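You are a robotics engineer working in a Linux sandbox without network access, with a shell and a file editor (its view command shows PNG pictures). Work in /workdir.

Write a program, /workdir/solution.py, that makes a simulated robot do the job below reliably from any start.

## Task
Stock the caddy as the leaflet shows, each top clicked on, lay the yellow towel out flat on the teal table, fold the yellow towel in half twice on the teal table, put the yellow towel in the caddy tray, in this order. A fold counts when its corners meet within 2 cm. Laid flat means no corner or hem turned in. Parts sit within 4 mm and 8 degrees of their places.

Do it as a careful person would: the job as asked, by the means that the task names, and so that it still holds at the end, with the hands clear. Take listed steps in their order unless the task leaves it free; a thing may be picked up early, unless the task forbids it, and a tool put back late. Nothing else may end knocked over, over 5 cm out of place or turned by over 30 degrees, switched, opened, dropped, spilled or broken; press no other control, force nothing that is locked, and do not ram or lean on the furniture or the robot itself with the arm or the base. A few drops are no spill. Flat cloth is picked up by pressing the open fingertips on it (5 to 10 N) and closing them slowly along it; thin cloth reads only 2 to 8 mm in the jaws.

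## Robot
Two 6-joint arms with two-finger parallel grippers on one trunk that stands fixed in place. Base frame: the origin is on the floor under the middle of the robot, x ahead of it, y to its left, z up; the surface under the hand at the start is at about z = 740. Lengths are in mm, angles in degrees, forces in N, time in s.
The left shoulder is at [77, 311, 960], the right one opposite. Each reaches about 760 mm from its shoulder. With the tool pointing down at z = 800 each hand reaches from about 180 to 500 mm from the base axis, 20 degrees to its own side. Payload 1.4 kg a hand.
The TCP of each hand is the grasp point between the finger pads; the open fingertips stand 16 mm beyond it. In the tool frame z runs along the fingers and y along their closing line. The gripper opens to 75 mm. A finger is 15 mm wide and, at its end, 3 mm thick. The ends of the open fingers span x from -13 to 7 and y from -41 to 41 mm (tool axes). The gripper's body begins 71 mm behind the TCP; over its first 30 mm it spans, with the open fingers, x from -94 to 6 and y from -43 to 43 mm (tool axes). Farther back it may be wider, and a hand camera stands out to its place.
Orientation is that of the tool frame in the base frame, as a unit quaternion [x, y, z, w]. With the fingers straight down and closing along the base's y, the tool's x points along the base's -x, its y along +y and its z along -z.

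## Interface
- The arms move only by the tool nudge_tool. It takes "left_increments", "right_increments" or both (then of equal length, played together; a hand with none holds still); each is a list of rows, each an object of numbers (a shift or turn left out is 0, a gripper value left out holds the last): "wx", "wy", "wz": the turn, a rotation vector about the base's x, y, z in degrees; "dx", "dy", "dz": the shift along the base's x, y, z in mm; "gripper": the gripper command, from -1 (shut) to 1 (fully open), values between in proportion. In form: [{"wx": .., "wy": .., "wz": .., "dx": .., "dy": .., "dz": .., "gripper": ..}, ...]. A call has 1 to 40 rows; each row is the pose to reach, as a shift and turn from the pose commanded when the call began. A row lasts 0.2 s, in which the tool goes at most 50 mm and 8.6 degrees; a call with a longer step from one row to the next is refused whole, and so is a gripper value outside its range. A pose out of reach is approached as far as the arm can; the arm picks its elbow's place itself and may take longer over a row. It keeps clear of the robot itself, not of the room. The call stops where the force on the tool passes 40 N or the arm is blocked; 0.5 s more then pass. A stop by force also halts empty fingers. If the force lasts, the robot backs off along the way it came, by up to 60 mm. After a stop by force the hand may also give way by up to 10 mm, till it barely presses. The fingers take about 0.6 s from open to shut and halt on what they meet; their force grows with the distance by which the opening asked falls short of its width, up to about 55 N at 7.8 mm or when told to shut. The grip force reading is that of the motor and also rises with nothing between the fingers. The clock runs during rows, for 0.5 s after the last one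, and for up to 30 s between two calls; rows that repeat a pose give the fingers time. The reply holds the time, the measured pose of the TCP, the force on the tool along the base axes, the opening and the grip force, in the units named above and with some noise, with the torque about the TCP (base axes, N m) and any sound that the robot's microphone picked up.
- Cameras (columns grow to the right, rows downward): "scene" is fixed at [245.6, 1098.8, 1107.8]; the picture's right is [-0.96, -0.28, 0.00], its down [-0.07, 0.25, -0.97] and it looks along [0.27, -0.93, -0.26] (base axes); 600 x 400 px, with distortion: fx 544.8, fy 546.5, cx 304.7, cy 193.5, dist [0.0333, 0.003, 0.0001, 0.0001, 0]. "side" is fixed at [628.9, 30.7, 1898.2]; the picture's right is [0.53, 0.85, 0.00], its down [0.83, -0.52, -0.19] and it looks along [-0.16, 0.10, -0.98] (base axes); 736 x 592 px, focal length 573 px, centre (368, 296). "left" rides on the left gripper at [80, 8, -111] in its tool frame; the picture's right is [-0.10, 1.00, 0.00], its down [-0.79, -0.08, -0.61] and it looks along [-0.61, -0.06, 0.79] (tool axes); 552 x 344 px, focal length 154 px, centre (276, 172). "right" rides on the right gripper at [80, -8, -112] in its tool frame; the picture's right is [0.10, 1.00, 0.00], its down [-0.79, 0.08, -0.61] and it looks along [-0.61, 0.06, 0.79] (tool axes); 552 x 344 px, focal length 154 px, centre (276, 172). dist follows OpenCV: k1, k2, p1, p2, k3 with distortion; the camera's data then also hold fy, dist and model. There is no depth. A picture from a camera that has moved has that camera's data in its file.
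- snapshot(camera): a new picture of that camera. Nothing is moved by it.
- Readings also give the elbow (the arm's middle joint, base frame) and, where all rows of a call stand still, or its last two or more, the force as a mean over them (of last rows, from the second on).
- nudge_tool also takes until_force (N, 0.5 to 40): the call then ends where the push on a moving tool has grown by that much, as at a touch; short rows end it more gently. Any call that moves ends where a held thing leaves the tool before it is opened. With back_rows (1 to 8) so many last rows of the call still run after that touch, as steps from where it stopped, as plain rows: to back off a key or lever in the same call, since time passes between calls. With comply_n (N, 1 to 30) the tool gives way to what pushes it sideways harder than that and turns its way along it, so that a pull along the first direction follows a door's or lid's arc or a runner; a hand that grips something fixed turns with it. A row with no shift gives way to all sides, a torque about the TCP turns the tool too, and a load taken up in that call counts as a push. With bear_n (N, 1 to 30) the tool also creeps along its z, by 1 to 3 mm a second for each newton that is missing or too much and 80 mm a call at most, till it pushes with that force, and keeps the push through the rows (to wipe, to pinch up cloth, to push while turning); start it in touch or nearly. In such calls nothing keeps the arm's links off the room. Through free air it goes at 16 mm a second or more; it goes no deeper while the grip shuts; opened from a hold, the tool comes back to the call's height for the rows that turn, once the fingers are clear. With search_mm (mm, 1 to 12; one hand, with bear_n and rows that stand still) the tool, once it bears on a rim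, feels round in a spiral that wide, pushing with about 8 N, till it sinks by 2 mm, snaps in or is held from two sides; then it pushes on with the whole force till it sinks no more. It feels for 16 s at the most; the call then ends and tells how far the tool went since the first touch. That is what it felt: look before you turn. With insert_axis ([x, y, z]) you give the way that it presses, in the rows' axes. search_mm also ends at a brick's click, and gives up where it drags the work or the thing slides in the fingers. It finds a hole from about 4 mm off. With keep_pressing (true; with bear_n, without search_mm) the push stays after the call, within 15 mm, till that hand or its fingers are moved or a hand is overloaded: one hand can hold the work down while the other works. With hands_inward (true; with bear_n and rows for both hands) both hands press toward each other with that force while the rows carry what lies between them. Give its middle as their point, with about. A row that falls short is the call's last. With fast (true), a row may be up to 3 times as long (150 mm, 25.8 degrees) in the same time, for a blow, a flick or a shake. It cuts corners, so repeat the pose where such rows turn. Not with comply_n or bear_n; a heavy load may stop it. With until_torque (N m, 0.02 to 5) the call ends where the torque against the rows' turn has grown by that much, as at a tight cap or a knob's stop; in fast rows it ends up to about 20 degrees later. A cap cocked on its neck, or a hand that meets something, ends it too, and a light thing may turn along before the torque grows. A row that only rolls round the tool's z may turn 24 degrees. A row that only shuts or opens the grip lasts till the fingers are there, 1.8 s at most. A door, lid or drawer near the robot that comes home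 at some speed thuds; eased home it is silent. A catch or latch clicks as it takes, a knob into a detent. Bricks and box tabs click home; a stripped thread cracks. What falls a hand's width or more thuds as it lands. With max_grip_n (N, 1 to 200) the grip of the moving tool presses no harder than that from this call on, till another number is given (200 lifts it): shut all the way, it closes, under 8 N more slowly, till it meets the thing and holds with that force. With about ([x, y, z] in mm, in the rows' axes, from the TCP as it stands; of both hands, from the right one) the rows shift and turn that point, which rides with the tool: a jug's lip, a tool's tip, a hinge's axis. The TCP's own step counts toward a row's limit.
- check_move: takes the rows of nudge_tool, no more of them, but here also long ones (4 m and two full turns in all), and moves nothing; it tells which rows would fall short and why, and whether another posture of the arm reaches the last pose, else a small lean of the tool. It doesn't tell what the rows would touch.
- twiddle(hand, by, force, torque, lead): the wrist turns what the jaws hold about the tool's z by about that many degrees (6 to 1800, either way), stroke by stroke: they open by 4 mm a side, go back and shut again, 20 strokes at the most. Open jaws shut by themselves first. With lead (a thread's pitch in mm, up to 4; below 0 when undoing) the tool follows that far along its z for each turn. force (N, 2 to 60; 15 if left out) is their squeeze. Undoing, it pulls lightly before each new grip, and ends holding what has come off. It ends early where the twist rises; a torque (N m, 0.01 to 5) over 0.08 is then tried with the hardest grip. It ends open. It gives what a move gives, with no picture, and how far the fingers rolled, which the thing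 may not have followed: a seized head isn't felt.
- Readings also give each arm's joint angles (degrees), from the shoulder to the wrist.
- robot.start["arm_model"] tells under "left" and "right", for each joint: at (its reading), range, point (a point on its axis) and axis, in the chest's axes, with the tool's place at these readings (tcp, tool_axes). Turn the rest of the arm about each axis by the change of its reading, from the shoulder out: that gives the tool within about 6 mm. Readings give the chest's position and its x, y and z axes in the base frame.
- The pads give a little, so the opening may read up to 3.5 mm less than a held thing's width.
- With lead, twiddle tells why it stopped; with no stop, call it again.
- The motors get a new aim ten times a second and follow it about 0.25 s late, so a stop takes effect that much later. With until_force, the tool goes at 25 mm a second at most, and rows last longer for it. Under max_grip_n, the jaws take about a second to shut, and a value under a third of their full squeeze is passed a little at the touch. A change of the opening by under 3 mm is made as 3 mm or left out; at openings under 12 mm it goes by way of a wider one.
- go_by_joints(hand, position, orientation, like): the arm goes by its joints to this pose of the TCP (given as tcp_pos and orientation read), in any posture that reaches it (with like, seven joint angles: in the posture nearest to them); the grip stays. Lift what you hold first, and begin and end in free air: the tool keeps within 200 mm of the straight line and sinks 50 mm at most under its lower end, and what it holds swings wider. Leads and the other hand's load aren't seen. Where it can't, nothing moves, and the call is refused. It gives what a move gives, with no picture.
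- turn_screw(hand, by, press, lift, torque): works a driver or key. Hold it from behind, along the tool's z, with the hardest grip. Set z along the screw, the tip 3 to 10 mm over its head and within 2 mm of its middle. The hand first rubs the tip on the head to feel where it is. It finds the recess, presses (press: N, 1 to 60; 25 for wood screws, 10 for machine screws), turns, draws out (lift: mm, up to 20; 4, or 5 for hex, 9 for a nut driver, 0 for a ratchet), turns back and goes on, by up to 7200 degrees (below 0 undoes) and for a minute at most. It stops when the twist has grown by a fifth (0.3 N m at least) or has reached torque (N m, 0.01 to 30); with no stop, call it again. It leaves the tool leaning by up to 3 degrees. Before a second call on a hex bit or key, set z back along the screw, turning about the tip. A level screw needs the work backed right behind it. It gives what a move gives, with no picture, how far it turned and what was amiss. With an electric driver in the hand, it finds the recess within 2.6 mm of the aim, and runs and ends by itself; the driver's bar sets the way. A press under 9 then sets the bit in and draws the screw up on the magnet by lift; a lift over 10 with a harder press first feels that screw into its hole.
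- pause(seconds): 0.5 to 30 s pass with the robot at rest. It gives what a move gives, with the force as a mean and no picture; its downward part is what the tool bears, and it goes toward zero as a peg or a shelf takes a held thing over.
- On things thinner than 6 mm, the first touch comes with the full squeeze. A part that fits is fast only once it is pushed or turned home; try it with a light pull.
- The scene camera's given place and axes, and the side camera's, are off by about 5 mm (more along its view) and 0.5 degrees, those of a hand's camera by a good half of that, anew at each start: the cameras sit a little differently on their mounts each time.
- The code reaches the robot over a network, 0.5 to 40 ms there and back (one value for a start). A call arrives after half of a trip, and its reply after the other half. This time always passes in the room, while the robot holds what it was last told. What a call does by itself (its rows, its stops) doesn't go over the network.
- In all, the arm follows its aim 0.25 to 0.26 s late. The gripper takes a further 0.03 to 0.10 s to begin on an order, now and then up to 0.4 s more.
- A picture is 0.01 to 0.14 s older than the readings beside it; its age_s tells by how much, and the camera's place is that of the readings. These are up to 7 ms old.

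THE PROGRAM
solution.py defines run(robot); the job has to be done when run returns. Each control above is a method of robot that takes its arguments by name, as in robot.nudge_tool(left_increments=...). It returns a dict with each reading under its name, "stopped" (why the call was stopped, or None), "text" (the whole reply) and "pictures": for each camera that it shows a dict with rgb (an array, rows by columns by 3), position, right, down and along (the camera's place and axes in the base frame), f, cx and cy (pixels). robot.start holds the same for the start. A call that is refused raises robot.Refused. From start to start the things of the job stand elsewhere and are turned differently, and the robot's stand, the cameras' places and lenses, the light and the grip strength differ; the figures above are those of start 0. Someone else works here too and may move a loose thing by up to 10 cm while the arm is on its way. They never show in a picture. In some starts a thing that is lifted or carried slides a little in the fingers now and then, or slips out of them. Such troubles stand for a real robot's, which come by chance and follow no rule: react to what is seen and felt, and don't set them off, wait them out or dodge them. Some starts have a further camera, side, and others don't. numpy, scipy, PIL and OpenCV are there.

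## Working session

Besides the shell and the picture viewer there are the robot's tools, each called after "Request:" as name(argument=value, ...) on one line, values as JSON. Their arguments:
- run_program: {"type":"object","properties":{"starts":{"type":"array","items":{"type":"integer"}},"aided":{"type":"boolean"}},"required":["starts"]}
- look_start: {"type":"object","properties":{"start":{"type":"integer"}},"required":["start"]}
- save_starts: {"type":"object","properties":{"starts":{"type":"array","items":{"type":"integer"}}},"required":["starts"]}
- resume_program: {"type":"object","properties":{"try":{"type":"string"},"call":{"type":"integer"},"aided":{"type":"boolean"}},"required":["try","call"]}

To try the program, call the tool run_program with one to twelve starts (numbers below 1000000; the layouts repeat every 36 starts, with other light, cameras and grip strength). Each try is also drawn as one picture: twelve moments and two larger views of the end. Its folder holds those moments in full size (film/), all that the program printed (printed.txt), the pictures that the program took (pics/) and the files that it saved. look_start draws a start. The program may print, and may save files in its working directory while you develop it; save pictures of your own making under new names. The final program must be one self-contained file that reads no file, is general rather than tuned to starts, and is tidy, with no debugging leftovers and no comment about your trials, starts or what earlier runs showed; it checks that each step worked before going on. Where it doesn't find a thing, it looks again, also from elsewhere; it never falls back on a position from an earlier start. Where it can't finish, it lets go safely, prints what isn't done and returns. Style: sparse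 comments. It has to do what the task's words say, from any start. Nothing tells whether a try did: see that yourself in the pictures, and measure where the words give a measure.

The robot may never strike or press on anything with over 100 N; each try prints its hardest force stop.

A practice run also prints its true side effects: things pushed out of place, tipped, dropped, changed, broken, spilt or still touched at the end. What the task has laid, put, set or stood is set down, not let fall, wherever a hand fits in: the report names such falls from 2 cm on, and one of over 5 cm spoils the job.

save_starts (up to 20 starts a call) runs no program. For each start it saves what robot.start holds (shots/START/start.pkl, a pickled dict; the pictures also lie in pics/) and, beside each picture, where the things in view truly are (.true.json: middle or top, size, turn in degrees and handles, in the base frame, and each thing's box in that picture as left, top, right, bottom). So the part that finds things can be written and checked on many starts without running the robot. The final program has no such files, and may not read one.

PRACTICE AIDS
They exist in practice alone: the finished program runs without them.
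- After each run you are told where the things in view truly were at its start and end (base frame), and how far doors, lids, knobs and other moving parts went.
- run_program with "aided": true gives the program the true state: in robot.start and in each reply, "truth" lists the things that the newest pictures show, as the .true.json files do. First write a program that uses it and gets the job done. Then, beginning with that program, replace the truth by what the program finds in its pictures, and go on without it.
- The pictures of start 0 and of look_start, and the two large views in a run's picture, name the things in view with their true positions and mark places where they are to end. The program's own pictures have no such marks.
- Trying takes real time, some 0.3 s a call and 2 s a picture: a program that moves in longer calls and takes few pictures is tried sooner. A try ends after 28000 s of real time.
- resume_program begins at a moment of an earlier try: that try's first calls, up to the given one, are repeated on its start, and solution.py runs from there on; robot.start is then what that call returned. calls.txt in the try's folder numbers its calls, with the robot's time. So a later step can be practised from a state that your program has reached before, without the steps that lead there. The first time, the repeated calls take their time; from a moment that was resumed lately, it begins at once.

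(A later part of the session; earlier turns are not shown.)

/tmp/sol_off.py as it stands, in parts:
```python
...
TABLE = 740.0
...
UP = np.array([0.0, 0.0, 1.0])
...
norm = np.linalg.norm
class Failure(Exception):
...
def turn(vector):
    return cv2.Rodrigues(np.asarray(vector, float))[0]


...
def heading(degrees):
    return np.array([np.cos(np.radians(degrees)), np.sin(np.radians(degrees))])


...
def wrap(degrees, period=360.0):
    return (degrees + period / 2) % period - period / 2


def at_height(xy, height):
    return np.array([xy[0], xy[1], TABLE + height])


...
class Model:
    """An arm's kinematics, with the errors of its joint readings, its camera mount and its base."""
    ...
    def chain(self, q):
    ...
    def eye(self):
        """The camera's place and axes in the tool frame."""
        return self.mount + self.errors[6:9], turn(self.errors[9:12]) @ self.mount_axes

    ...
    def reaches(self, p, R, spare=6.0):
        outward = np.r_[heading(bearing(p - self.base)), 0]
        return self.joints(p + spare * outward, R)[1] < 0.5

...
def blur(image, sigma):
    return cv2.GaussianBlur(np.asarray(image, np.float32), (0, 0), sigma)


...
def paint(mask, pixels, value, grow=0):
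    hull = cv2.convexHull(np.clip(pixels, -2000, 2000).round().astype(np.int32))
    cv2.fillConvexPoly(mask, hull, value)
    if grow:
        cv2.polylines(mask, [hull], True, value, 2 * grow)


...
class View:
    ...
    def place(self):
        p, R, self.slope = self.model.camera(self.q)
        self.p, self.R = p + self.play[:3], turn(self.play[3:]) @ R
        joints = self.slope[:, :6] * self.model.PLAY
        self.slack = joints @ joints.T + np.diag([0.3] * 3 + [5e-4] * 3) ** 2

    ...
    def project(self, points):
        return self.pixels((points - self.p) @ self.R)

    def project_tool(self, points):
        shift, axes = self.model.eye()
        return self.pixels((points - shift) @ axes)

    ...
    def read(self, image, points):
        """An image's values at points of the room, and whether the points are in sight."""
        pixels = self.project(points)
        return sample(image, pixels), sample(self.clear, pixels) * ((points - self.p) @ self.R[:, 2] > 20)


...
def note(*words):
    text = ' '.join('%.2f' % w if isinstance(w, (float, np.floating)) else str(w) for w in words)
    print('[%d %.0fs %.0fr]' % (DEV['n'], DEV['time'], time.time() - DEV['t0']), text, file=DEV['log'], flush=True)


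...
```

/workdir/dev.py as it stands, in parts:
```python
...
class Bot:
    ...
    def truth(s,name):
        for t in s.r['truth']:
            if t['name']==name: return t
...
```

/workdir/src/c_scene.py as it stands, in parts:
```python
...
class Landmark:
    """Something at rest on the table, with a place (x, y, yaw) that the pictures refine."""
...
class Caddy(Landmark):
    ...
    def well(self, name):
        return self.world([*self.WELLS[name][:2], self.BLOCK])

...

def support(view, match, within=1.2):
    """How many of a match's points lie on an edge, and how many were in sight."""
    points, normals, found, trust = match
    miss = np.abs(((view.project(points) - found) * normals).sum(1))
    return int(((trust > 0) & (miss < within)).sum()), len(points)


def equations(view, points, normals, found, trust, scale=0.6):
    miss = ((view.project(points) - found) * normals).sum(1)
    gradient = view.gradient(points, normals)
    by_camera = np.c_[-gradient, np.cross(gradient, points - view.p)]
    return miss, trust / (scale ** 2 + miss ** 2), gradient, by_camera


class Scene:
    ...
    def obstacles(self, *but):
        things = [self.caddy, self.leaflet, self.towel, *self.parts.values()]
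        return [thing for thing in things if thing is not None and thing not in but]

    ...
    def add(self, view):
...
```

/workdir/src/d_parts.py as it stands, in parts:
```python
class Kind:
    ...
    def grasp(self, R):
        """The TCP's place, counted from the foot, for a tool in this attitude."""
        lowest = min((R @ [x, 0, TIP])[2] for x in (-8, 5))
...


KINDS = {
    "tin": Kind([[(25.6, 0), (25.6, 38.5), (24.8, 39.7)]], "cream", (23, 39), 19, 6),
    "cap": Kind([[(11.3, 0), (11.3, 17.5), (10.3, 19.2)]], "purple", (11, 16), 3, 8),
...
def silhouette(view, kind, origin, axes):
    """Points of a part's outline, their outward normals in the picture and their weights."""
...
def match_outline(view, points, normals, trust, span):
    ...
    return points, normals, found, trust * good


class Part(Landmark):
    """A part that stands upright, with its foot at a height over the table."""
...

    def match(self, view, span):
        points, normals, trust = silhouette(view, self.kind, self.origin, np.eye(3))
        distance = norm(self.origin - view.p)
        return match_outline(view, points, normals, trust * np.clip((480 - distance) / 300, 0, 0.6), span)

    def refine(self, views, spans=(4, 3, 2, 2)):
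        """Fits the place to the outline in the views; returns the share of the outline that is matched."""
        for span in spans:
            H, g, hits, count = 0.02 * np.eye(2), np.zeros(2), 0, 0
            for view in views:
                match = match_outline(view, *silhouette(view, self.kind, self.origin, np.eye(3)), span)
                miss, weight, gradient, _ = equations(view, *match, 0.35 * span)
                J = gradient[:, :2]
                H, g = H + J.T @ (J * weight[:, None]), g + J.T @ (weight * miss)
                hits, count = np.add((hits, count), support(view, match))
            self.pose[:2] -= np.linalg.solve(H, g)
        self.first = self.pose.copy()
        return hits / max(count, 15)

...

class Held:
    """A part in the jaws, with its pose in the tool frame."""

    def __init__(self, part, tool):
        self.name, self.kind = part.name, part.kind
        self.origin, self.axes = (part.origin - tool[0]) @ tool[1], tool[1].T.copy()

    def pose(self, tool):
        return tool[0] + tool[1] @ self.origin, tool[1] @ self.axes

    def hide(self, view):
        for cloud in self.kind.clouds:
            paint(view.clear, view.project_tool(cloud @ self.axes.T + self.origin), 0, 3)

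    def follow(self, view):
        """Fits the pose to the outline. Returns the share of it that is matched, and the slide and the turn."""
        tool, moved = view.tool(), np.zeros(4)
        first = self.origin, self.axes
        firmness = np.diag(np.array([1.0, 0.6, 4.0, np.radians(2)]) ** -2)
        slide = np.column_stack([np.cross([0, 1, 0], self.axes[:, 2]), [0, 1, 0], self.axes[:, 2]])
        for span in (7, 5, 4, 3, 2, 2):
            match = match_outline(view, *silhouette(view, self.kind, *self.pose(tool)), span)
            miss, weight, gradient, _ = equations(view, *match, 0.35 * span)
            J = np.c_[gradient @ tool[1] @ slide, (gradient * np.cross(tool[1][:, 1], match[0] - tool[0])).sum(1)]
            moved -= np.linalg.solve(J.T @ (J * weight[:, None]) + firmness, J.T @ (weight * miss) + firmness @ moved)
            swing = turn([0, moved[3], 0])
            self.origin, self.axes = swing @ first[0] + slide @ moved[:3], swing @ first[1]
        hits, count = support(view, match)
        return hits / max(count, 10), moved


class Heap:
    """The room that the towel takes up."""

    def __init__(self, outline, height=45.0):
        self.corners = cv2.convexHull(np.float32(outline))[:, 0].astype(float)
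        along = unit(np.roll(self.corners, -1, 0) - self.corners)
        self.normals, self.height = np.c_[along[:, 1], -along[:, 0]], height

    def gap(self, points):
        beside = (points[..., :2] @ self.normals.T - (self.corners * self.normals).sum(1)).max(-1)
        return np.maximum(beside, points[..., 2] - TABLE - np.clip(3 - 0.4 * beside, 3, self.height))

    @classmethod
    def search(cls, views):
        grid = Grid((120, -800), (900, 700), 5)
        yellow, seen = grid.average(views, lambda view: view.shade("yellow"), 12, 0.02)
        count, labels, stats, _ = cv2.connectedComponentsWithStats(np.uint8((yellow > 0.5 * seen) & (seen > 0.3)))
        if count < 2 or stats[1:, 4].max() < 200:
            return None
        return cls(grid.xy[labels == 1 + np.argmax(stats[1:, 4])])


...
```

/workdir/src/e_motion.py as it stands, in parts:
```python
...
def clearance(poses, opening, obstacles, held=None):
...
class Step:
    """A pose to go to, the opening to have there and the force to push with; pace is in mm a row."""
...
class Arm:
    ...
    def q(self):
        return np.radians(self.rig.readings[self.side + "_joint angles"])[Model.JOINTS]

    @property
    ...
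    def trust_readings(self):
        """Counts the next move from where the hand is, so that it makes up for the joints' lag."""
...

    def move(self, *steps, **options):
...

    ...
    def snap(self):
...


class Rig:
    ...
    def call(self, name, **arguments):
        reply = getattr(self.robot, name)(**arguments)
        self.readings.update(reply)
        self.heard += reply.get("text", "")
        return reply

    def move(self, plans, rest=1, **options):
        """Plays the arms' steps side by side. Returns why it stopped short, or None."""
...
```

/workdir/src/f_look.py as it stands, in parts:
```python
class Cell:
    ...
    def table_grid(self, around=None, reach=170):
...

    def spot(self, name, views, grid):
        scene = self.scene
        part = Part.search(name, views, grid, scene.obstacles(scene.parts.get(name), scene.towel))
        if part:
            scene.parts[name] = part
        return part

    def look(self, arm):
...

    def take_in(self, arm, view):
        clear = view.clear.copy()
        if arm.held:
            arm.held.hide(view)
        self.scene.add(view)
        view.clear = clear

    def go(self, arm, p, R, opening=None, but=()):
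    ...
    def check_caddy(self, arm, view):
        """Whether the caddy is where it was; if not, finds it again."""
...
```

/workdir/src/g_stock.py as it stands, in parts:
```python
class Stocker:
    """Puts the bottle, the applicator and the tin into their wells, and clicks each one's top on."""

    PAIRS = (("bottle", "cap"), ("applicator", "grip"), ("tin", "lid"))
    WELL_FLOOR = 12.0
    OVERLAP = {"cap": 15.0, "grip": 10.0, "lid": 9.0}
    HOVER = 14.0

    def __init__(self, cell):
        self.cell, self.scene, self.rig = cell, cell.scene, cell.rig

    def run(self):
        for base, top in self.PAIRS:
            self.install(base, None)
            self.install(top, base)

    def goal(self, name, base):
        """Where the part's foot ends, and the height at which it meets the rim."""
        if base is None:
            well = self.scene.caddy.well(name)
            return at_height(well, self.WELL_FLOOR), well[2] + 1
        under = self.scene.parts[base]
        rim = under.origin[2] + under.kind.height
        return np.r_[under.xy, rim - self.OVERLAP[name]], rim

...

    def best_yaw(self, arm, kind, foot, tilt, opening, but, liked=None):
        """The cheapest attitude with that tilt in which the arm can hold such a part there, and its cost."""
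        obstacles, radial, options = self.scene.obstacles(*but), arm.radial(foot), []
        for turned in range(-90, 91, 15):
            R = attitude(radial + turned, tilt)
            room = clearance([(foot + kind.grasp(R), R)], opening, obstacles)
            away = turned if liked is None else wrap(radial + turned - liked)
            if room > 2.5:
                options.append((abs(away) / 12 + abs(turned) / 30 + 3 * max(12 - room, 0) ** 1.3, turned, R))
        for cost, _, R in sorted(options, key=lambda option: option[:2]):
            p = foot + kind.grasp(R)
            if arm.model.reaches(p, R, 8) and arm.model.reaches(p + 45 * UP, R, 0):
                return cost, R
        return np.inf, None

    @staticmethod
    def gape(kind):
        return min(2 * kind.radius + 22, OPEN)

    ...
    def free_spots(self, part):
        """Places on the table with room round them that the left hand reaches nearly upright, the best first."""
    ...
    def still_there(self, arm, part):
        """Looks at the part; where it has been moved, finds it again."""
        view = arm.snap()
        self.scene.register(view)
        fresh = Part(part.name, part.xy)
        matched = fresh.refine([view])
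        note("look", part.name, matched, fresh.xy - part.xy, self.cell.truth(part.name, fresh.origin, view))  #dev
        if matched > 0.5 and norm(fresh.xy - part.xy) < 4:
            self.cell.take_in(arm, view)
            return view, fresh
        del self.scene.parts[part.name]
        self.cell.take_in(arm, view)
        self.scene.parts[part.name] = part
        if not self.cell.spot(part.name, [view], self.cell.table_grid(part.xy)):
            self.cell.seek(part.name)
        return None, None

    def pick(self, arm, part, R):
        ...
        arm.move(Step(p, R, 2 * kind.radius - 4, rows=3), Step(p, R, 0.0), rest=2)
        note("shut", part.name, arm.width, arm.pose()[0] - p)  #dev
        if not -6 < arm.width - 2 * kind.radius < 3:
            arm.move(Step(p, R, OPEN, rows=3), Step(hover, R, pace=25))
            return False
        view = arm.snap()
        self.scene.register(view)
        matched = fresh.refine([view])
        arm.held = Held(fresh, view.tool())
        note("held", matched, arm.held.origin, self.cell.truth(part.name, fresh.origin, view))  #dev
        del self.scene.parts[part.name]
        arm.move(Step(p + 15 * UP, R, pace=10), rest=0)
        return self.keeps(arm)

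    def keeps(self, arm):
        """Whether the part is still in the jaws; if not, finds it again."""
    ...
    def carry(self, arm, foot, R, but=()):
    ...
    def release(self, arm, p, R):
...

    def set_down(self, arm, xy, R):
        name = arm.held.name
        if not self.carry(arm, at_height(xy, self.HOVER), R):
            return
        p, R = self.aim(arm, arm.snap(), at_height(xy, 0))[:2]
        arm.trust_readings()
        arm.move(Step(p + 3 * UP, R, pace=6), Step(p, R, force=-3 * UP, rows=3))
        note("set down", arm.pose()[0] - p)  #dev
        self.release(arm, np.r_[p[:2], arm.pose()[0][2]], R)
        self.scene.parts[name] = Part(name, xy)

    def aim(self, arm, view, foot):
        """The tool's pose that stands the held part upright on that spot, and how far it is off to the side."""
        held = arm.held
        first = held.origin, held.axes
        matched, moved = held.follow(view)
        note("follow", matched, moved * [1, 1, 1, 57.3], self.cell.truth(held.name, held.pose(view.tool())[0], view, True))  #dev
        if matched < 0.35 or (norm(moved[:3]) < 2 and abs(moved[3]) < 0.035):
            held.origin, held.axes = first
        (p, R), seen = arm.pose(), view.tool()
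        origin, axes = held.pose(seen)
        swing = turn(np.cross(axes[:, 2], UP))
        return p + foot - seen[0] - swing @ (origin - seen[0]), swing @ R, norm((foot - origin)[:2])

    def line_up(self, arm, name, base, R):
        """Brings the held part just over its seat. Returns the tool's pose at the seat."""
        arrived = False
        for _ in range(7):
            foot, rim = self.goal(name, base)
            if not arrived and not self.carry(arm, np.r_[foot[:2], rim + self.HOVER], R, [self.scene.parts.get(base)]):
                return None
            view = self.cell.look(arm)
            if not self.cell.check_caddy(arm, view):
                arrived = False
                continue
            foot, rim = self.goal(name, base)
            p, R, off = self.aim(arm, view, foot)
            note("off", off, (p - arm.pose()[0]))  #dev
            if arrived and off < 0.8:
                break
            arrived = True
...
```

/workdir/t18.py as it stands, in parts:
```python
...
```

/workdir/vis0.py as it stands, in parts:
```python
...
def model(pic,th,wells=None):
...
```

```bash
cd /workdir; cp -r src src_v008; python3 - <<'E'
import re
def sub(path,a,b,count=1):
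    t=open(path).read(); assert a in t,(path,a); open(path,'w').write(t.replace(a,b,count))
sub('src/e_motion.py','''        return np.radians(self.rig.readings[self.side + "_joint angles"])[Model.JOINTS]
''','''        """The joint readings, sharpened by the finer reading of the tool's place."""
        q = np.radians(self.rig.readings[self.side + "_joint angles"])[Model.JOINTS]
        got, _, points, axes = self.model.chain(q)
        J = np.cross(axes, got - points)
        return q + J @ np.linalg.solve(J.T @ J + 4e4 * np.eye(3), self.rig.readings[self.side + "_tcp_pos"] - got)
''')
sub('src/e_motion.py','self.heard += reply.get("text", "")','self.heard += str(reply.get("heard", ""))')
sub('src/c_scene.py','''def support(view''','''class Trunk:
    """The slab that carries the robot's shoulders."""

    @staticmethod
    def gap(points):
        return np.maximum(points[..., 0] - 152, points[..., 2] - 885)


def support(view''')
sub('src/c_scene.py','things = [self.caddy, self.leaflet','things = [Trunk, self.caddy, self.leaflet')
t=open('src/d_parts.py').read()
a=t.index('class Held:'); b=t.index('class Heap:')
t=t[:a]+'''class Held:
    """A part in the jaws, with its pose in the tool frame and its looks there."""

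    def __init__(self, part, view):
        self.name, self.kind, (p, R) = part.name, part.kind, view.tool()
        self.origin, self.axes = (part.origin - p) @ R, R.T.copy()
        self.looks = np.log(blur(view.rgb, 0.7) + 8)

    def pose(self, tool):
        return tool[0] + tool[1] @ self.origin, tool[1] @ self.axes

    def cover(self, view, mask, value, grow=0):
        for cloud in self.kind.clouds:
            paint(mask, view.project_tool(cloud @ self.axes.T + self.origin), value, grow)

    def has_slid(self, view):
        mask, looks, costs = np.zeros_like(view.clear), np.log(blur(view.rgb, 0.7) + 8), []
        self.cover(view, mask, 1)
        rows, columns = np.nonzero(mask * cv2.erode(view.clear, np.ones((13, 1))))
        for shift in range(-12, 13):
            change = looks[np.clip(rows + shift, 0, len(looks) - 1), columns] - self.looks[rows, columns]
            costs.append(np.minimum(norm(change - np.median(change, axis=0), axis=1), 0.5).mean())
        return min(costs[11:14]) - min(costs) > 0.02 or min(costs) > 0.4

    def fit(self, view, moved):
        """Fits a slide and a turn in the jaws to the outline; returns the share of it that is matched, and the pose."""
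        tool, firmness = view.tool(), np.diag(np.array([2.0, 0.6, 8.0, np.radians(3)]) ** -2)
        slide = np.column_stack([np.cross([0, 1, 0], self.axes[:, 2]), [0, 1, 0], self.axes[:, 2]])
        for span in (4, 3, 3, 2, 2, 2):
            swing = turn([0, moved[3], 0])
            origin, axes = swing @ self.origin + slide @ moved[:3], swing @ self.axes
            match = match_outline(view, *silhouette(view, self.kind, tool[0] + tool[1] @ origin, tool[1] @ axes), span)
            miss, weight, gradient, _ = equations(view, *match, 0.35 * span)
            J = np.c_[gradient @ tool[1] @ slide, (gradient * np.cross(tool[1][:, 1], match[0] - tool[0])).sum(1)]
            moved = moved - np.linalg.solve(J.T @ (J * weight[:, None]) + firmness, J.T @ (weight * miss) + firmness @ moved)
        hits, count = support(view, match)
        return hits / max(count, 10) - 0.005 * moved @ firmness @ moved, origin, axes, moved

    def follow(self, view):
        """Keeps the pose up to date. Returns False where the part has slid and its outline isn't found."""
        if not self.has_slid(view):
            return True
        fits = [self.fit(view, np.array([x, 0, z, 0.0])) for z in (0, -4, -8, -12) for x in (0, -4, 4)]
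        matched, self.origin, self.axes, moved = max(fits, key=lambda fit: fit[0])
        note("SLID", self.name, matched, moved * [1, 1, 1, 57.3])  #dev
        self.looks = np.log(blur(view.rgb, 0.7) + 8)
        return matched > 0.55


'''+t[b:]
t=t.replace('''                match = match_outline(view, *silhouette(view, self.kind, self.origin, np.eye(3)), span)
''','''                match = match_outline(view, *self.outline(view), span)
''').replace('''    def match(self, view, span):
        points, normals, trust = silhouette(view, self.kind, self.origin, np.eye(3))
''','''    def outline(self, view):
        outline = silhouette(view, self.kind, self.origin, np.eye(3))
        shown = outline[0][:, 2] > TABLE + Caddy.BLOCK + 1 if self.foot else slice(None)
        return [column[shown] for column in outline]

    def match(self, view, span):
        points, normals, trust = self.outline(view)
''').replace('(23, 39), 19, 6)','(23, 39), 21, 6)')
open('src/d_parts.py','w').write(t)
sub('src/f_look.py','''    def take_in(self, arm, view):
        clear = view.clear.copy()
        if arm.held:
            arm.held.hide(view)
        self.scene.add(view)
        view.clear = clear
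''','''    def take_in(self, arm, view):
        clear = view.clear.copy()
        if arm.held:
            arm.held.cover(view, view.clear, 0, 3)
        self.scene.add(view)
        view.clear = clear
''')
sub('src/f_look.py','''        scene = self.scene
        hits, count = support(view, Landmark.match(scene.caddy, view, 3))
        note("caddy support", hits, count)  #dev
        if count < 12 or hits > 0.3 * count:
            return True
''','''        scene, clear = self.scene, view.clear.copy()
        if arm.held:
            arm.held.cover(view, view.clear, 0, 3)
        for part in scene.parts.values():
            paint(view.clear, view.project(np.vstack(part.kind.clouds) + part.origin), 0, 2)
        hits, count = support(view, Landmark.match(scene.caddy, view, 3), 1.5)
        view.clear = clear
        note("caddy support", hits, count)  #dev
        if count < 12 or hits > 0.35 * count:
            return True
''')
t=open('src/g_stock.py').read()
t=t.replace('''    WELL_FLOOR = 12.0
    OVERLAP = {"cap": 15.0, "grip": 10.0, "lid": 9.0}
    HOVER = 14.0
''','''    OVERLAP = {"cap": 13.5, "grip": 10.0, "lid": 10.0}
    HOVER = 15.0
    SHIFTS = [(0, 0), (0, 0)] + [1.8 * heading(angle) for angle in (0, 180, 90, 270)]
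''').replace('return at_height(well, self.WELL_FLOOR), well[2] + 1','return at_height(well, Caddy.FLOOR + 3), well[2] + 1')
t=t.replace('''            room = clearance([(foot + kind.grasp(R), R)], opening, obstacles)
            away = turned if liked is None else wrap(radial + turned - liked)
            if room > 2.5:
                options.append((abs(away) / 12 + abs(turned) / 30 + 3 * max(12 - room, 0) ** 1.3, turned, R))
        for cost, _, R in sorted(options, key=lambda option: option[:2]):
            p = foot + kind.grasp(R)
            if arm.model.reaches(p, R, 8) and arm.model.reaches(p + 45 * UP, R, 0):
                return cost, R
''','''            p = foot + kind.grasp(R)
            room, hidden = clearance([(p, R)], opening, obstacles), max(165 - (p + R @ arm.model.mount)[0], 0)
            if room > 2.5:
                options.append((abs(turned) / 9 + 3 * max(12 - room, 0) ** 1.3 + hidden, turned, p, R))
        for cost, _, p, R in sorted(options, key=lambda option: option[:2]):
            if arm.model.reaches(p, R, 8) and arm.model.reaches(p + 45 * UP, R, 0):
                return cost + (0 if arm.model.reaches(p, R, 30) else 3), R
''').replace(', but, liked=None):',', but):')
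t=t.replace('arm.held = Held(fresh, view.tool())','arm.held = Held(fresh, view)')
t=t.replace('''        if matched > 0.5 and norm(fresh.xy - part.xy) < 4:''','''        if matched > 0.45 and norm(fresh.xy - part.xy) < 4:''')
a=t.index('    def set_down(')
t=t[:a]+'''    def set_down(self, arm, xy, R):
        name = arm.held.name
        if not self.carry(arm, at_height(xy, self.HOVER + 5), R):
            return
        view = arm.snap()
        arm.held.follow(view)
        p, R = self.aim(arm, view, at_height(xy, 0))[:2]
        arm.trust_readings()
        arm.move(Step(p + 6 * UP, R, pace=6), Step(p - 4 * UP, R, pace=3))
        note("set down", arm.pose()[0] - p)  #dev
        arm.trust_readings()
        self.release(arm, arm.pose()[0] + 2 * UP, R)
        self.scene.parts[name] = Part(name, xy)

    def put_aside(self, arm):
        """Stands the held part on the table, to take a new hold of it."""
        held = arm.held
        tool = arm.pose()
        part, tilt = Part(held.name, held.pose(tool)[0]), np.degrees(np.arccos(-tool[1][2, 2]))
        for xy in self.free_spots(part):
            R = self.best_yaw(arm, held.kind, at_height(xy, 0), tilt, self.gape(held.kind), [])[1]
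            if R is not None:
                return self.set_down(arm, xy, R)
        raise Failure("there is no room to put the %s down" % held.name)

    def aim(self, arm, view, foot):
        """The tool's pose that stands the held part upright on that spot, and how far it is off to the side."""
        (p, R), seen = arm.pose(), view.tool()
        origin, axes = arm.held.pose(seen)
        note("aim", (foot - origin), self.cell.truth(arm.held.name, origin, view, True))  #dev
        swing = turn(np.cross(axes[:, 2], UP))
        return p + foot - seen[0] - swing @ (origin - seen[0]), swing @ R, norm((foot - origin)[:2])

    def line_up(self, arm, name, base, R, shift, arrived):
        """Lowers the held part by stages to just over its seat. Returns the tool's pose at the seat, and its depth."""
        gaps, checked = [10, 7, 5, 4], arrived
        while True:
            foot, rim = self.goal(name, base)
            if not arrived and not self.carry(arm, np.r_[foot[:2], rim + self.HOVER], R, [self.scene.parts.get(base)]):
                return None
            view = self.cell.look(arm)
            if not checked and not self.cell.check_caddy(arm, view):
                checked = True
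                continue
            if not arm.held.follow(view):
                return self.put_aside(arm)
            foot, rim = self.goal(name, base)
            p, R, off = self.aim(arm, view, foot + np.r_[shift, 0])
            if not gaps or (len(gaps) < 3 and off < 1):
                return p, R, rim - foot[2]
            arrived = checked = True
            arm.trust_readings()
            arm.move(Step(p + (rim - foot[2] + gaps.pop(0)) * UP, R, pace=5))
            if not self.keeps(arm):
                return None

    def press(self, arm, p, R):
        """Pushes harder and harder till the top snaps on."""
        for force in range(6, 31, 4):
            if "snap" in self.rig.heard or arm.move(Step(p, R, force=-force * UP, rows=3)):
                break
            note("push", force, arm.pose()[0] - p, arm.force, self.rig.heard)  #dev
        arm.move(Step(p, R, rows=3), rest=0)
        return "snap" in self.rig.heard

    def seat(self, arm, name, base, R):
        for attempt, shift in enumerate(self.SHIFTS):
            lined = self.line_up(arm, name, base, R, shift, attempt > 0)
            if lined is None:
                return False
            (p, R, depth), self.rig.heard = lined, ""
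            arm.trust_readings()
            arm.move(Step(p - UP, R, pace=2.5))
            note("peck", shift, arm.pose()[0] - p, "depth", depth, arm.force)  #dev
            if not self.keeps(arm):
                return False
            at = arm.pose()[0]
            if at[2] < p[2] + depth - 4 and (base is None or self.press(arm, at, R)):
                self.release(arm, at, R)
                return self.confirm(arm, name, base)
            arm.move(Step(p + (depth + self.HOVER + 3) * UP, R, pace=6))
        self.put_aside(arm)
        return False

    def confirm(self, arm, name, base):
        """Looks whether the part sits in its place."""
        foot, (p, R) = self.goal(name, base)[0], arm.pose()
        height = foot[2] - TABLE if base else Caddy.FLOOR
        arm.move(Step(p + 15 * UP, R, 65))
        self.scene.caddy.filled.add(name)
        view, part = self.cell.look(arm), Part(name, foot, height)
        matched, off = part.refine([view], (3, 2, 2)), part.xy - foot[:2]
        note("placed", name, matched, off, self.cell.truth(name, part.origin, view))  #dev
        if base is None and (matched < 0.3 or norm(off) > 4):
            if self.cell.spot(name, [view], self.cell.table_grid(foot[:2])):
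                self.scene.caddy.filled.discard(name)
                return False
        self.scene.parts[name] = Part(name, foot[:2] + off * min(0.6, 0.8 / (norm(off) + 1e-6)), height)
        return True
'''
open('src/g_stock.py','w').write(t)
E
python3 build.py; python3 t18.py 2>&1 | tail -30
```

```text
0 2s bot t10 y-22>-14 | cap t10 y-48>-14 | applicator:relay l t48 | app t10 y-45>-1 | gri t20 y-30>-16 | tin t10 y-45>-50 | lid:relay r t38 | lid t0 y-35>-20
2 3s bot t28 y-31>-34 | cap t10 y-53>-34 | app t28 y-56>-40 | grip:relay r t25 | gri t20 y-58>-25 | tin:relay r t38 | tin t10 y-61>-47 | lid t28 y-45>-47
3 1s bot t0 y-55>-9 | cap t0 y-44>-9 | app t10 y-26>2 | grip:relay r t48 | gri t20 y-69>-12 | tin t0 y-33>-77 | lid t0 y-30>-17
4 4s bot t10 y-25>-12 | cap:relay r t43 | cap t10 y-44>-12 | app t10 y-32>0 | grip:relay l t43 | gri t20 y-34>-14 | tin t10 y-48>-47 | lid t28 y-32>-17
15 2s bot t10 y-53>-38 | cap:relay r t15 | cap t0 y-57>-38 | app t20 y-65>-15 | grip:relay l t48 | gri t0 y-67>-120 | tin t20 y-26>-69 | lid t28 y-51>-69
18 1s bot t10 y-20>0 | cap t0 y-30>0 | app t10 y-33>0 | gri t20 y-25>0 | tin t10 y-28>-45 | lid t28 y-12>0
20 1s bot t10 y-13>0 | cap t0 y-14>0 | app t10 y-20>-1 | gri t20 y-32>-1 | tin t0 y-45>-76 | lid t0 y-116>-1
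22 5s bot t20 y-53>-30 | cap t20 y-62>-30 | applicator:relay r t32 | app t20 y-56>-20 | grip:relay r t0 | gri t20 y-55>-20 | tin t10 y-45>-41 | lid:relay r t25 | lid t0 y-56>-26
24 2s bot t10 y-24>-13 | cap t28 y-21>-13 | app t10 y-56>-1 | gri t20 y-65>-16 | tin:relay l t48 | tin t10 y-54>-50 | lid t0 y-38>-20
27 2s bottle:relay l t58 | bot t10 y-21>-6 | cap t10 y-31>-6 | app t20 y-42>-7 | gri t20 y-31>-7 | tin t20 y-31>-39 | lid t28 y-26>-9
28 4s bot t20 y-21>-6 | cap t20 y-29>-6 | applicator:relay l t48 | app t20 y-44>-7 | gri t20 y-31>-7 | tin t28 y-28>-39 | lid:relay l t43 | lid t0 y-27>-9
32 2s bot t28 y-29>-20 | cap t10 y-50>-20 | app t20 y-55>-24 | gri t28 y-41>-24 | tin t10 y-37>-44 | lid:relay r t38 | lid t0 y-43>-29
```

Request:
run_program(starts=[3,0,101,102,103,104,105,106,107,108,109,110], aided=true)

```text
start 3: the program ran to its end; ended at 237 s after 194 calls; force stops 0; side effects: none; picture: runs/009_start3/film.png
truly, at the start (base frame, mm): wax tin middle [300.0, 143.0, 760.0], turned 19.0 degrees; wax applicator middle [495.0, 80.0, 759.0], turned -177.0 degrees; polish bottle middle [265.0, 5.0, 789.0], turned -171.0 degrees; wax tin lid middle [420.0, 87.0, 746.0], turned -86.0 degrees; polish cap middle [367.0, 1.0, 750.0], turned 164.0 degrees; applicator grip middle [199.0, 134.0, 754.0], turned 93.0 degrees; yellow towel middle [334.0, -258.0, 761.0], its own corners [[336.0, -256.0, 742.0], [286.0, -397.0, 743.0], [429.0, -332.0, 753.0], [367.0, -108.0, 743.0]], 35% lying open; teal table top [491.0, 50.0, 740.0], turned -90.0 degrees; caddy tray top [320.0, 390.0, 748.0], turned -90.0 degrees; waxing caddy middle [320.0, 355.0, 755.0], turned -90.0 degrees; leaflet middle [636.0, 372.0, 873.0], turned -93.0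 degrees
truly, at the end (base frame, mm): wax tin middle [248.0, 243.0, 768.0], turned -24.0 degrees; wax applicator middle [320.0, 242.0, 767.0], turned -147.0 degrees; polish bottle middle [392.0, 241.0, 797.0], turned -125.0 degrees; wax tin lid middle [248.0, 243.0, 784.0], turned -73.0 degrees; polish cap middle [392.0, 241.0, 842.0], turned -161.0 degrees; applicator grip middle [320.0, 242.0, 790.0], turned 66.0 degrees; yellow towel middle [334.0, -258.0, 761.0], its own corners [[336.0, -256.0, 742.0], [286.0, -397.0, 743.0], [429.0, -332.0, 753.0], [367.0, -108.0, 743.0]], 35% lying open; teal table top [491.0, 50.0, 740.0], turned -90.0 degrees; caddy tray top [320.0, 390.0, 748.0], turned -90.0 degrees; waxing caddy middle [320.0, 355.0, 755.0], turned -90.0 degrees; leaflet middle [636.0, 372.0, 873.0], turned -93.0 degrees

start 0: the program ran to its end; ended at 351 s after 307 calls; force stops 0; side effects: none; picture: runs/009_start0/film.png
truly, at the start (base frame, mm): wax tin middle [382.0, 108.0, 760.0], turned 0.0 degrees; wax applicator middle [652.0, 172.0, 759.0], turned -18.0 degrees; polish bottle middle [520.0, 111.0, 789.0], turned -108.0 degrees; wax tin lid middle [603.0, -18.0, 746.0], turned 128.0 degrees; polish cap middle [366.0, -45.0, 750.0], turned -174.0 degrees; applicator grip middle [449.0, 77.0, 754.0], turned 172.0 degrees; yellow towel middle [484.0, -262.0, 760.0], its own corners [[474.0, -260.0, 742.0], [427.0, -414.0, 764.0], [571.0, -333.0, 761.0], [520.0, -117.0, 743.0]], 36% lying open; teal table top [591.0, 0.0, 740.0], turned -90.0 degrees; caddy tray top [420.0, 340.0, 748.0], turned -90.0 degrees; waxing caddy middle [420.0, 305.0, 755.0], turned -90.0 degrees
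truly, at the end (base frame, mm): wax tin middle [349.0, 193.0, 768.0], turned -19.0 degrees; wax applicator middle [421.0, 192.0, 767.0], turned -54.0 degrees; polish bottle middle [491.0, 192.0, 797.0], turned -100.0 degrees; wax tin lid middle [349.0, 193.0, 784.0], turned 161.0 degrees; polish cap middle [491.0, 192.0, 842.0], turned -138.0 degrees; applicator grip middle [421.0, 192.0, 790.0], turned -175.0 degrees; yellow towel middle [484.0, -262.0, 760.0], its own corners [[474.0, -260.0, 742.0], [427.0, -414.0, 764.0], [571.0, -333.0, 761.0], [520.0, -117.0, 743.0]], 36% lying open; teal table top [591.0, 0.0, 740.0], turned -90.0 degrees; caddy tray top [420.0, 340.0, 748.0], turned -90.0 degrees; waxing caddy middle [420.0, 305.0, 755.0], turned -90.0 degrees

start 101: the program ran to its end; ended at 187 s after 162 calls; force stops 0; side effects: none; picture: runs/009_start101/film.png
truly, at the start (base frame, mm): wax tin middle [424.0, 112.0, 760.0], turned -82.0 degrees; wax applicator middle [336.0, 52.0, 759.0], turned 122.0 degrees; polish bottle middle [526.0, 96.0, 789.0], turned -72.0 degrees; wax tin lid middle [518.0, -21.0, 746.0], turned -57.0 degrees; polish cap middle [589.0, 83.0, 750.0], turned -127.0 degrees; applicator grip middle [391.0, -118.0, 754.0], turned -79.0 degrees; yellow towel middle [458.0, -290.0, 759.0], its own corners [[455.0, -294.0, 743.0], [433.0, -448.0, 752.0], [589.0, -343.0, 743.0], [480.0, -135.0, 743.0]], 39% lying open; teal table top [591.0, 0.0, 740.0], turned -90.0 degrees; caddy tray top [420.0, 340.0, 748.0], turned -90.0 degrees; waxing caddy middle [420.0, 305.0, 755.0], turned -90.0 degrees
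truly, at the end (base frame, mm): wax tin middle [349.0, 193.0, 768.0], turned -76.0 degrees; wax applicator middle [421.0, 193.0, 767.0], turned 162.0 degrees; polish bottle middle [491.0, 192.0, 797.0], turned -63.0 degrees; wax tin lid middle [349.0, 193.0, 784.0], turned -88.0 degrees; polish cap middle [491.0, 192.0, 842.0], turned -119.0 degrees; applicator grip middle [421.0, 193.0, 790.0], turned -45.0 degrees; yellow towel middle [458.0, -290.0, 759.0], its own corners [[455.0, -294.0, 743.0], [433.0, -448.0, 752.0], [589.0, -343.0, 743.0], [480.0, -135.0, 743.0]], 39% lying open; teal table top [591.0, 0.0, 740.0], turned -90.0 degrees; caddy tray top [420.0, 340.0, 748.0], turned -90.0 degrees; waxing caddy middle [420.0, 305.0, 755.0], turned -90.0 degrees; leaflet middle [711.0, 386.0, 873.0], turned -94.0 degrees

start 102: the program ran to its end; ended at 200 s after 180 calls; force stops 0; side effects: none; picture: runs/009_start102/film.png
truly, at the start (base frame, mm): wax tin middle [238.0, 92.0, 760.0], turned 7.0 degrees; wax applicator middle [524.0, 107.0, 759.0], turned 37.0 degrees; polish bottle middle [372.0, 14.0, 789.0], turned -22.0 degrees; wax tin lid middle [495.0, -51.0, 746.0], turned 5.0 degrees; polish cap middle [441.0, 79.0, 750.0], turned 159.0 degrees; applicator grip middle [298.0, -86.0, 754.0], turned -91.0 degrees; yellow towel middle [356.0, -255.0, 761.0], its own corners [[359.0, -258.0, 743.0], [312.0, -403.0, 743.0], [435.0, -331.0, 743.0], [401.0, -117.0, 743.0]], 37% lying open; teal table top [491.0, 0.0, 740.0], turned -90.0 degrees; caddy tray top [320.0, 340.0, 748.0], turned -90.0 degrees; waxing caddy middle [320.0, 305.0, 755.0], turned -90.0 degrees
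truly, at the end (base frame, mm): wax tin middle [251.0, 193.0, 774.0], turned 14.0 degrees; wax applicator middle [321.0, 192.0, 767.0], turned 25.0 degrees; polish bottle middle [392.0, 191.0, 797.0], turned 3.0 degrees; wax tin lid middle [255.0, 194.0, 790.0], turned -19.0 degrees; polish cap middle [392.0, 191.0, 842.0], turned -173.0 degrees; applicator grip middle [321.0, 192.0, 790.0], turned -52.0 degrees; yellow towel middle [356.0, -255.0, 761.0], its own corners [[359.0, -258.0, 743.0], [312.0, -403.0, 743.0], [435.0, -331.0, 743.0], [401.0, -117.0, 743.0]], 37% lying open; teal table top [491.0, 0.0, 740.0], turned -90.0 degrees; caddy tray top [320.0, 340.0, 748.0], turned -90.0 degrees; waxing caddy middle [320.0, 305.0, 755.0], turned -90.0 degrees; leaflet middle [681.0, 421.0, 873.0], turned -99.0 degrees

start 103: the program ran to its end; ended at 185 s after 155 calls; force stops 0; side effects: none; picture: runs/009_start103/film.png
truly, at the start (base frame, mm): wax tin middle [528.0, 90.0, 760.0], turned -135.0 degrees; wax applicator middle [239.0, -36.0, 759.0], turned 58.0 degrees; polish bottle middle [355.0, -117.0, 789.0], turned 160.0 degrees; wax tin lid middle [340.0, -27.0, 746.0], turned -6.0 degrees; polish cap middle [458.0, 12.0, 750.0], turned -112.0 degrees; applicator grip middle [296.0, -198.0, 754.0], turned -43.0 degrees; yellow towel middle [323.0, -349.0, 761.0], its own corners [[326.0, -344.0, 743.0], [270.0, -481.0, 743.0], [421.0, -440.0, 744.0], [375.0, -201.0, 743.0]], 35% lying open; teal table top [491.0, -50.0, 740.0], turned -90.0 degrees; caddy tray top [320.0, 290.0, 748.0], turned -90.0 degrees; waxing caddy middle [320.0, 255.0, 755.0], turned -90.0 degrees; leaflet middle [597.0, 371.0, 873.0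], turned -83.0 degrees
truly, at the end (base frame, mm): wax tin middle [249.0, 142.0, 768.0], turned 179.0 degrees; wax applicator middle [321.0, 141.0, 767.0], turned 105.0 degrees; polish bottle middle [392.0, 141.0, 797.0], turned -171.0 degrees; wax tin lid middle [249.0, 142.0, 784.0], turned 3.0 degrees; polish cap middle [392.0, 141.0, 842.0], turned -101.0 degrees; applicator grip middle [321.0, 141.0, 790.0], turned -9.0 degrees; yellow towel middle [323.0, -349.0, 761.0], its own corners [[326.0, -344.0, 743.0], [270.0, -481.0, 743.0], [421.0, -440.0, 744.0], [375.0, -201.0, 743.0]], 35% lying open; teal table top [491.0, -50.0, 740.0], turned -90.0 degrees; caddy tray top [320.0, 290.0, 748.0], turned -90.0 degrees; waxing caddy middle [320.0, 255.0, 755.0], turned -90.0 degrees; leaflet middle [597.0, 371.0, 873.0], turned -83.0 degrees

start 104: the program ran to its end; ended at 237 s after 188 calls; force stops 0; side effects: none; picture: runs/009_start104/film.png
truly, at the start (base frame, mm): wax tin middle [450.0, 9.0, 760.0], turned -166.0 degrees; wax applicator middle [350.0, -97.0, 759.0], turned -144.0 degrees; polish bottle middle [559.0, 23.0, 789.0], turned 66.0 degrees; wax tin lid middle [654.0, -10.0, 746.0], turned -73.0 degrees; polish cap middle [328.0, -8.0, 750.0], turned 58.0 degrees; applicator grip middle [507.0, -87.0, 754.0], turned -124.0 degrees; yellow towel middle [445.0, -342.0, 760.0], its own corners [[441.0, -343.0, 743.0], [398.0, -489.0, 743.0], [572.0, -398.0, 743.0], [475.0, -194.0, 743.0]], 38% lying open; teal table top [591.0, -50.0, 740.0], turned -90.0 degrees; caddy tray top [420.0, 290.0, 748.0], turned -90.0 degrees; waxing caddy middle [420.0, 255.0, 755.0], turned -90.0 degrees
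truly, at the end (base frame, mm): wax tin middle [348.0, 143.0, 768.0], turned -173.0 degrees; wax applicator middle [420.0, 143.0, 767.0], turned -111.0 degrees; polish bottle middle [491.0, 143.0, 797.0], turned 75.0 degrees; wax tin lid middle [348.0, 143.0, 784.0], turned -41.0 degrees; polish cap middle [491.0, 143.0, 842.0], turned 89.0 degrees; applicator grip middle [420.0, 143.0, 790.0], turned -106.0 degrees; yellow towel middle [445.0, -342.0, 760.0], its own corners [[441.0, -343.0, 743.0], [398.0, -489.0, 743.0], [572.0, -398.0, 743.0], [475.0, -194.0, 743.0]], 38% lying open; teal table top [591.0, -50.0, 740.0], turned -90.0 degrees; caddy tray top [420.0, 290.0, 748.0], turned -90.0 degrees; waxing caddy middle [420.0, 255.0, 755.0], turned -90.0 degrees

start 105: the program ran to its end; ended at 341 s after 269 calls; force stops 0; side effects: none; picture: runs/009_start105/film.png
truly, at the start (base frame, mm): wax tin middle [313.0, -196.0, 760.0], turned -124.0 degrees; wax applicator middle [382.0, 8.0, 759.0], turned 13.0 degrees; polish bottle middle [637.0, -39.0, 789.0], turned 74.0 degrees; wax tin lid middle [530.0, -22.0, 746.0], turned 145.0 degrees; polish cap middle [412.0, -78.0, 750.0], turned 92.0 degrees; applicator grip middle [581.0, -192.0, 754.0], turned 132.0 degrees; yellow towel middle [387.0, -390.0, 764.0], its own corners [[395.0, -380.0, 743.0], [287.0, -489.0, 743.0], [416.0, -470.0, 776.0], [474.0, -279.0, 743.0]], 28% lying open; teal table top [591.0, -100.0, 740.0], turned -90.0 degrees; caddy tray top [420.0, 240.0, 748.0], turned -90.0 degrees; waxing caddy middle [420.0, 205.0, 755.0], turned -90.0 degrees
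truly, at the end (base frame, mm): wax tin middle [349.0, 93.0, 768.0], turned -96.0 degrees; wax applicator middle [420.0, 91.0, 767.0], turned 56.0 degrees; polish bottle middle [492.0, 92.0, 797.0], turned 123.0 degrees; wax tin lid middle [349.0, 93.0, 784.0], turned -179.0 degrees; polish cap middle [492.0, 92.0, 842.0], turned 114.0 degrees; applicator grip middle [420.0, 91.0, 790.0], turned -160.0 degrees; yellow towel middle [387.0, -390.0, 764.0], its own corners [[395.0, -380.0, 743.0], [287.0, -489.0, 743.0], [416.0, -470.0, 776.0], [474.0, -279.0, 743.0]], 28% lying open; teal table top [591.0, -100.0, 740.0], turned -90.0 degrees; caddy tray top [420.0, 240.0, 748.0], turned -90.0 degrees; waxing caddy middle [420.0, 205.0, 755.0], turned -90.0 degrees

start 106: the program ran to its end; ended at 188 s after 160 calls; force stops 0; side effects: none; picture: runs/009_start106/film.png
truly, at the start (base frame, mm): wax tin middle [429.0, 157.0, 760.0], turned 18.0 degrees; wax applicator middle [513.0, 157.0, 759.0], turned 27.0 degrees; polish bottle middle [601.0, 93.0, 789.0], turned 140.0 degrees; wax tin lid middle [327.0, 113.0, 746.0], turned -173.0 degrees; polish cap middle [462.0, 76.0, 750.0], turned 49.0 degrees; applicator grip middle [547.0, -30.0, 754.0], turned -160.0 degrees; yellow towel middle [411.0, -215.0, 759.0], its own corners [[407.0, -215.0, 742.0], [379.0, -375.0, 743.0], [519.0, -268.0, 754.0], [417.0, -52.0, 743.0]], 38% lying open; teal table top [541.0, 50.0, 740.0], turned -90.0 degrees; caddy tray top [370.0, 390.0, 748.0], turned -90.0 degrees; waxing caddy middle [370.0, 355.0, 755.0], turned -90.0 degrees; leaflet middle [651.0, 516.0, 873.0], turned -88.0 degrees
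truly, at the end (base frame, mm): wax tin middle [297.0, 241.0, 768.0], turned 11.0 degrees; wax applicator middle [370.0, 241.0, 767.0], turned 33.0 degrees; polish bottle middle [442.0, 242.0, 797.0], turned 152.0 degrees; wax tin lid middle [297.0, 241.0, 784.0], turned -152.0 degrees; polish cap middle [442.0, 242.0, 842.0], turned 69.0 degrees; applicator grip middle [370.0, 241.0, 790.0], turned -136.0 degrees; yellow towel middle [411.0, -215.0, 759.0], its own corners [[407.0, -215.0, 742.0], [379.0, -375.0, 743.0], [519.0, -268.0, 754.0], [417.0, -52.0, 743.0]], 38% lying open; teal table top [541.0, 50.0, 740.0], turned -90.0 degrees; caddy tray top [370.0, 390.0, 748.0], turned -90.0 degrees; waxing caddy middle [370.0, 355.0, 755.0], turned -90.0 degrees; leaflet middle [651.0, 516.0, 873.0], turned -88.0 degrees

start 107: the program ran to its end; ended at 53 s after 32 calls; force stops 0; side effects: none; picture: runs/009_start107/film.png
truly, at the start (base frame, mm): wax tin middle [368.0, 137.0, 760.0], turned -177.0 degrees; wax applicator middle [552.0, 6.0, 759.0], turned -91.0 degrees; polish bottle middle [617.0, 225.0, 789.0], turned -15.0 degrees; wax tin lid middle [404.0, -16.0, 746.0], turned -55.0 degrees; polish cap middle [544.0, 91.0, 750.0], turned 141.0 degrees; applicator grip middle [482.0, 52.0, 754.0], turned -117.0 degrees; yellow towel middle [523.0, -221.0, 762.0], its own corners [[528.0, -207.0, 743.0], [418.0, -327.0, 751.0], [547.0, -302.0, 760.0], [599.0, -101.0, 743.0]], 30% lying open; teal table top [591.0, 50.0, 740.0], turned -90.0 degrees; caddy tray top [420.0, 390.0, 748.0], turned -90.0 degrees; waxing caddy middle [420.0, 355.0, 755.0], turned -90.0 degrees
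truly, at the end (base frame, mm): wax tin middle [368.0, 137.0, 760.0], turned -177.0 degrees; wax applicator middle [552.0, 6.0, 759.0], turned -91.0 degrees; polish bottle middle [617.0, 225.0, 789.0], turned -15.0 degrees; wax tin lid middle [404.0, -16.0, 746.0], turned -55.0 degrees; polish cap middle [544.0, 91.0, 750.0], turned 141.0 degrees; applicator grip middle [482.0, 52.0, 754.0], turned -117.0 degrees; yellow towel middle [523.0, -221.0, 762.0], its own corners [[528.0, -207.0, 743.0], [418.0, -327.0, 751.0], [547.0, -302.0, 760.0], [599.0, -101.0, 743.0]], 30% lying open; teal table top [591.0, 50.0, 740.0], turned -90.0 degrees; caddy tray top [420.0, 390.0, 748.0], turned -90.0 degrees; waxing caddy middle [420.0, 355.0, 755.0], turned -90.0 degrees
Not done: the bottle is out of reach

start 108: the program ran to its end; ended at 236 s after 192 calls; force stops 0; side effects: none; picture: runs/009_start108/film.png
truly, at the start (base frame, mm): wax tin middle [382.0, 108.0, 760.0], turned 0.0 degrees; wax applicator middle [652.0, 172.0, 759.0], turned -18.0 degrees; polish bottle middle [520.0, 111.0, 789.0], turned -108.0 degrees; wax tin lid middle [603.0, -18.0, 746.0], turned 128.0 degrees; polish cap middle [366.0, -45.0, 750.0], turned -174.0 degrees; applicator grip middle [449.0, 77.0, 754.0], turned 172.0 degrees; yellow towel middle [484.0, -262.0, 760.0], its own corners [[474.0, -260.0, 742.0], [427.0, -414.0, 764.0], [571.0, -333.0, 761.0], [520.0, -117.0, 743.0]], 36% lying open; teal table top [591.0, 0.0, 740.0], turned -90.0 degrees; caddy tray top [420.0, 340.0, 748.0], turned -90.0 degrees; waxing caddy middle [420.0, 305.0, 755.0], turned -90.0 degrees
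truly, at the end (base frame, mm): wax tin middle [348.0, 193.0, 768.0], turned -5.0 degrees; wax applicator middle [421.0, 191.0, 767.0], turned -53.0 degrees; polish bottle middle [492.0, 192.0, 797.0], turned -99.0 degrees; wax tin lid middle [348.0, 193.0, 784.0], turned 161.0 degrees; polish cap middle [492.0, 192.0, 842.0], turned -126.0 degrees; applicator grip middle [421.0, 191.0, 790.0], turned -175.0 degrees; yellow towel middle [484.0, -262.0, 760.0], its own corners [[474.0, -260.0, 742.0], [427.0, -414.0, 764.0], [571.0, -333.0, 761.0], [520.0, -117.0, 743.0]], 36% lying open; teal table top [591.0, 0.0, 740.0], turned -90.0 degrees; caddy tray top [420.0, 340.0, 748.0], turned -90.0 degrees; waxing caddy middle [420.0, 305.0, 755.0], turned -90.0 degrees; leaflet middle [730.0, 445.0, 873.0], turned -98.0 degrees

start 109: the program ran to its end; ended at 27 s after 21 calls; force stops 0; side effects: none; picture: runs/009_start109/film.png
truly, at the start (base frame, mm): wax tin middle [453.0, -47.0, 760.0], turned 180.0 degrees; wax applicator middle [251.0, 84.0, 759.0], turned 173.0 degrees; polish bottle middle [398.0, 85.0, 789.0], turned -176.0 degrees; wax tin lid middle [370.0, -4.0, 746.0], turned 10.0 degrees; polish cap middle [296.0, 28.0, 750.0], turned 14.0 degrees; applicator grip middle [491.0, 131.0, 754.0], turned -27.0 degrees; yellow towel middle [350.0, -308.0, 762.0], its own corners [[354.0, -295.0, 743.0], [233.0, -405.0, 755.0], [391.0, -390.0, 783.0], [445.0, -209.0, 744.0]], 29% lying open; teal table top [491.0, 0.0, 740.0], turned -90.0 degrees; caddy tray top [320.0, 340.0, 748.0], turned -90.0 degrees; waxing caddy middle [320.0, 305.0, 755.0], turned -90.0 degrees; leaflet middle [600.0, 447.0, 873.0], turned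 -93.0 degrees
truly, at the end (base frame, mm): wax tin middle [453.0, -47.0, 760.0], turned 180.0 degrees; wax applicator middle [251.0, 84.0, 759.0], turned 173.0 degrees; polish bottle middle [398.0, 85.0, 789.0], turned -176.0 degrees; wax tin lid middle [370.0, -4.0, 746.0], turned 10.0 degrees; polish cap middle [296.0, 28.0, 750.0], turned 14.0 degrees; applicator grip middle [491.0, 131.0, 754.0], turned -27.0 degrees; yellow towel middle [350.0, -308.0, 762.0], its own corners [[354.0, -295.0, 743.0], [233.0, -405.0, 755.0], [391.0, -390.0, 783.0], [445.0, -209.0, 744.0]], 29% lying open; teal table top [491.0, 0.0, 740.0], turned -90.0 degrees; caddy tray top [320.0, 340.0, 748.0], turned -90.0 degrees; waxing caddy middle [320.0, 305.0, 755.0], turned -90.0 degrees; wheel cleaner bottle middle [750.0, -390.0, 846.0], turned -80.0 degrees; tire shine can middle [750.0, -500.0, 839.0], turned -89.0 degrees; car wash bottle middle [750.0, -600.0, 846.0], turned -98.0 degrees
Not done: the bottle is out of reach

start 110: the program ran to its end; ended at 280 s after 220 calls; force stops 0; side effects: none; picture: runs/009_start110/film.png
truly, at the start (base frame, mm): wax tin middle [636.0, -157.0, 760.0], turned -37.0 degrees; wax applicator middle [383.0, -191.0, 759.0], turned 64.0 degrees; polish bottle middle [556.0, 4.0, 789.0], turned -73.0 degrees; wax tin lid middle [475.0, -114.0, 746.0], turned 28.0 degrees; polish cap middle [345.0, -83.0, 750.0], turned -77.0 degrees; applicator grip middle [573.0, -86.0, 754.0], turned -3.0 degrees; yellow towel middle [450.0, -425.0, 761.0], its own corners [[450.0, -418.0, 742.0], [383.0, -529.0, 764.0], [519.0, -501.0, 770.0], [494.0, -282.0, 743.0]], 34% lying open; teal table top [541.0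, -150.0, 740.0], turned -90.0 degrees; caddy tray top [370.0, 190.0, 748.0], turned -90.0 degrees; waxing caddy middle [370.0, 155.0, 755.0], turned -90.0 degrees
truly, at the end (base frame, mm): wax tin middle [298.0, 41.0, 768.0], turned 36.0 degrees; wax applicator middle [370.0, 43.0, 767.0], turned 81.0 degrees; polish bottle middle [442.0, 43.0, 797.0], turned -77.0 degrees; wax tin lid middle [298.0, 41.0, 784.0], turned 11.0 degrees; polish cap middle [442.0, 43.0, 842.0], turned -58.0 degrees; applicator grip middle [370.0, 43.0, 790.0], turned 60.0 degrees; yellow towel middle [450.0, -425.0, 761.0], its own corners [[450.0, -418.0, 742.0], [383.0, -529.0, 764.0], [519.0, -501.0, 770.0], [494.0, -282.0, 743.0]], 34% lying open; teal table top [541.0, -150.0, 740.0], turned -90.0 degrees; caddy tray top [370.0, 190.0, 748.0], turned -90.0 degrees; waxing caddy middle [370.0, 155.0, 755.0], turned -90.0 degrees; leaflet middle [681.0, 277.0, 873.0], turned -72.0 degrees
```

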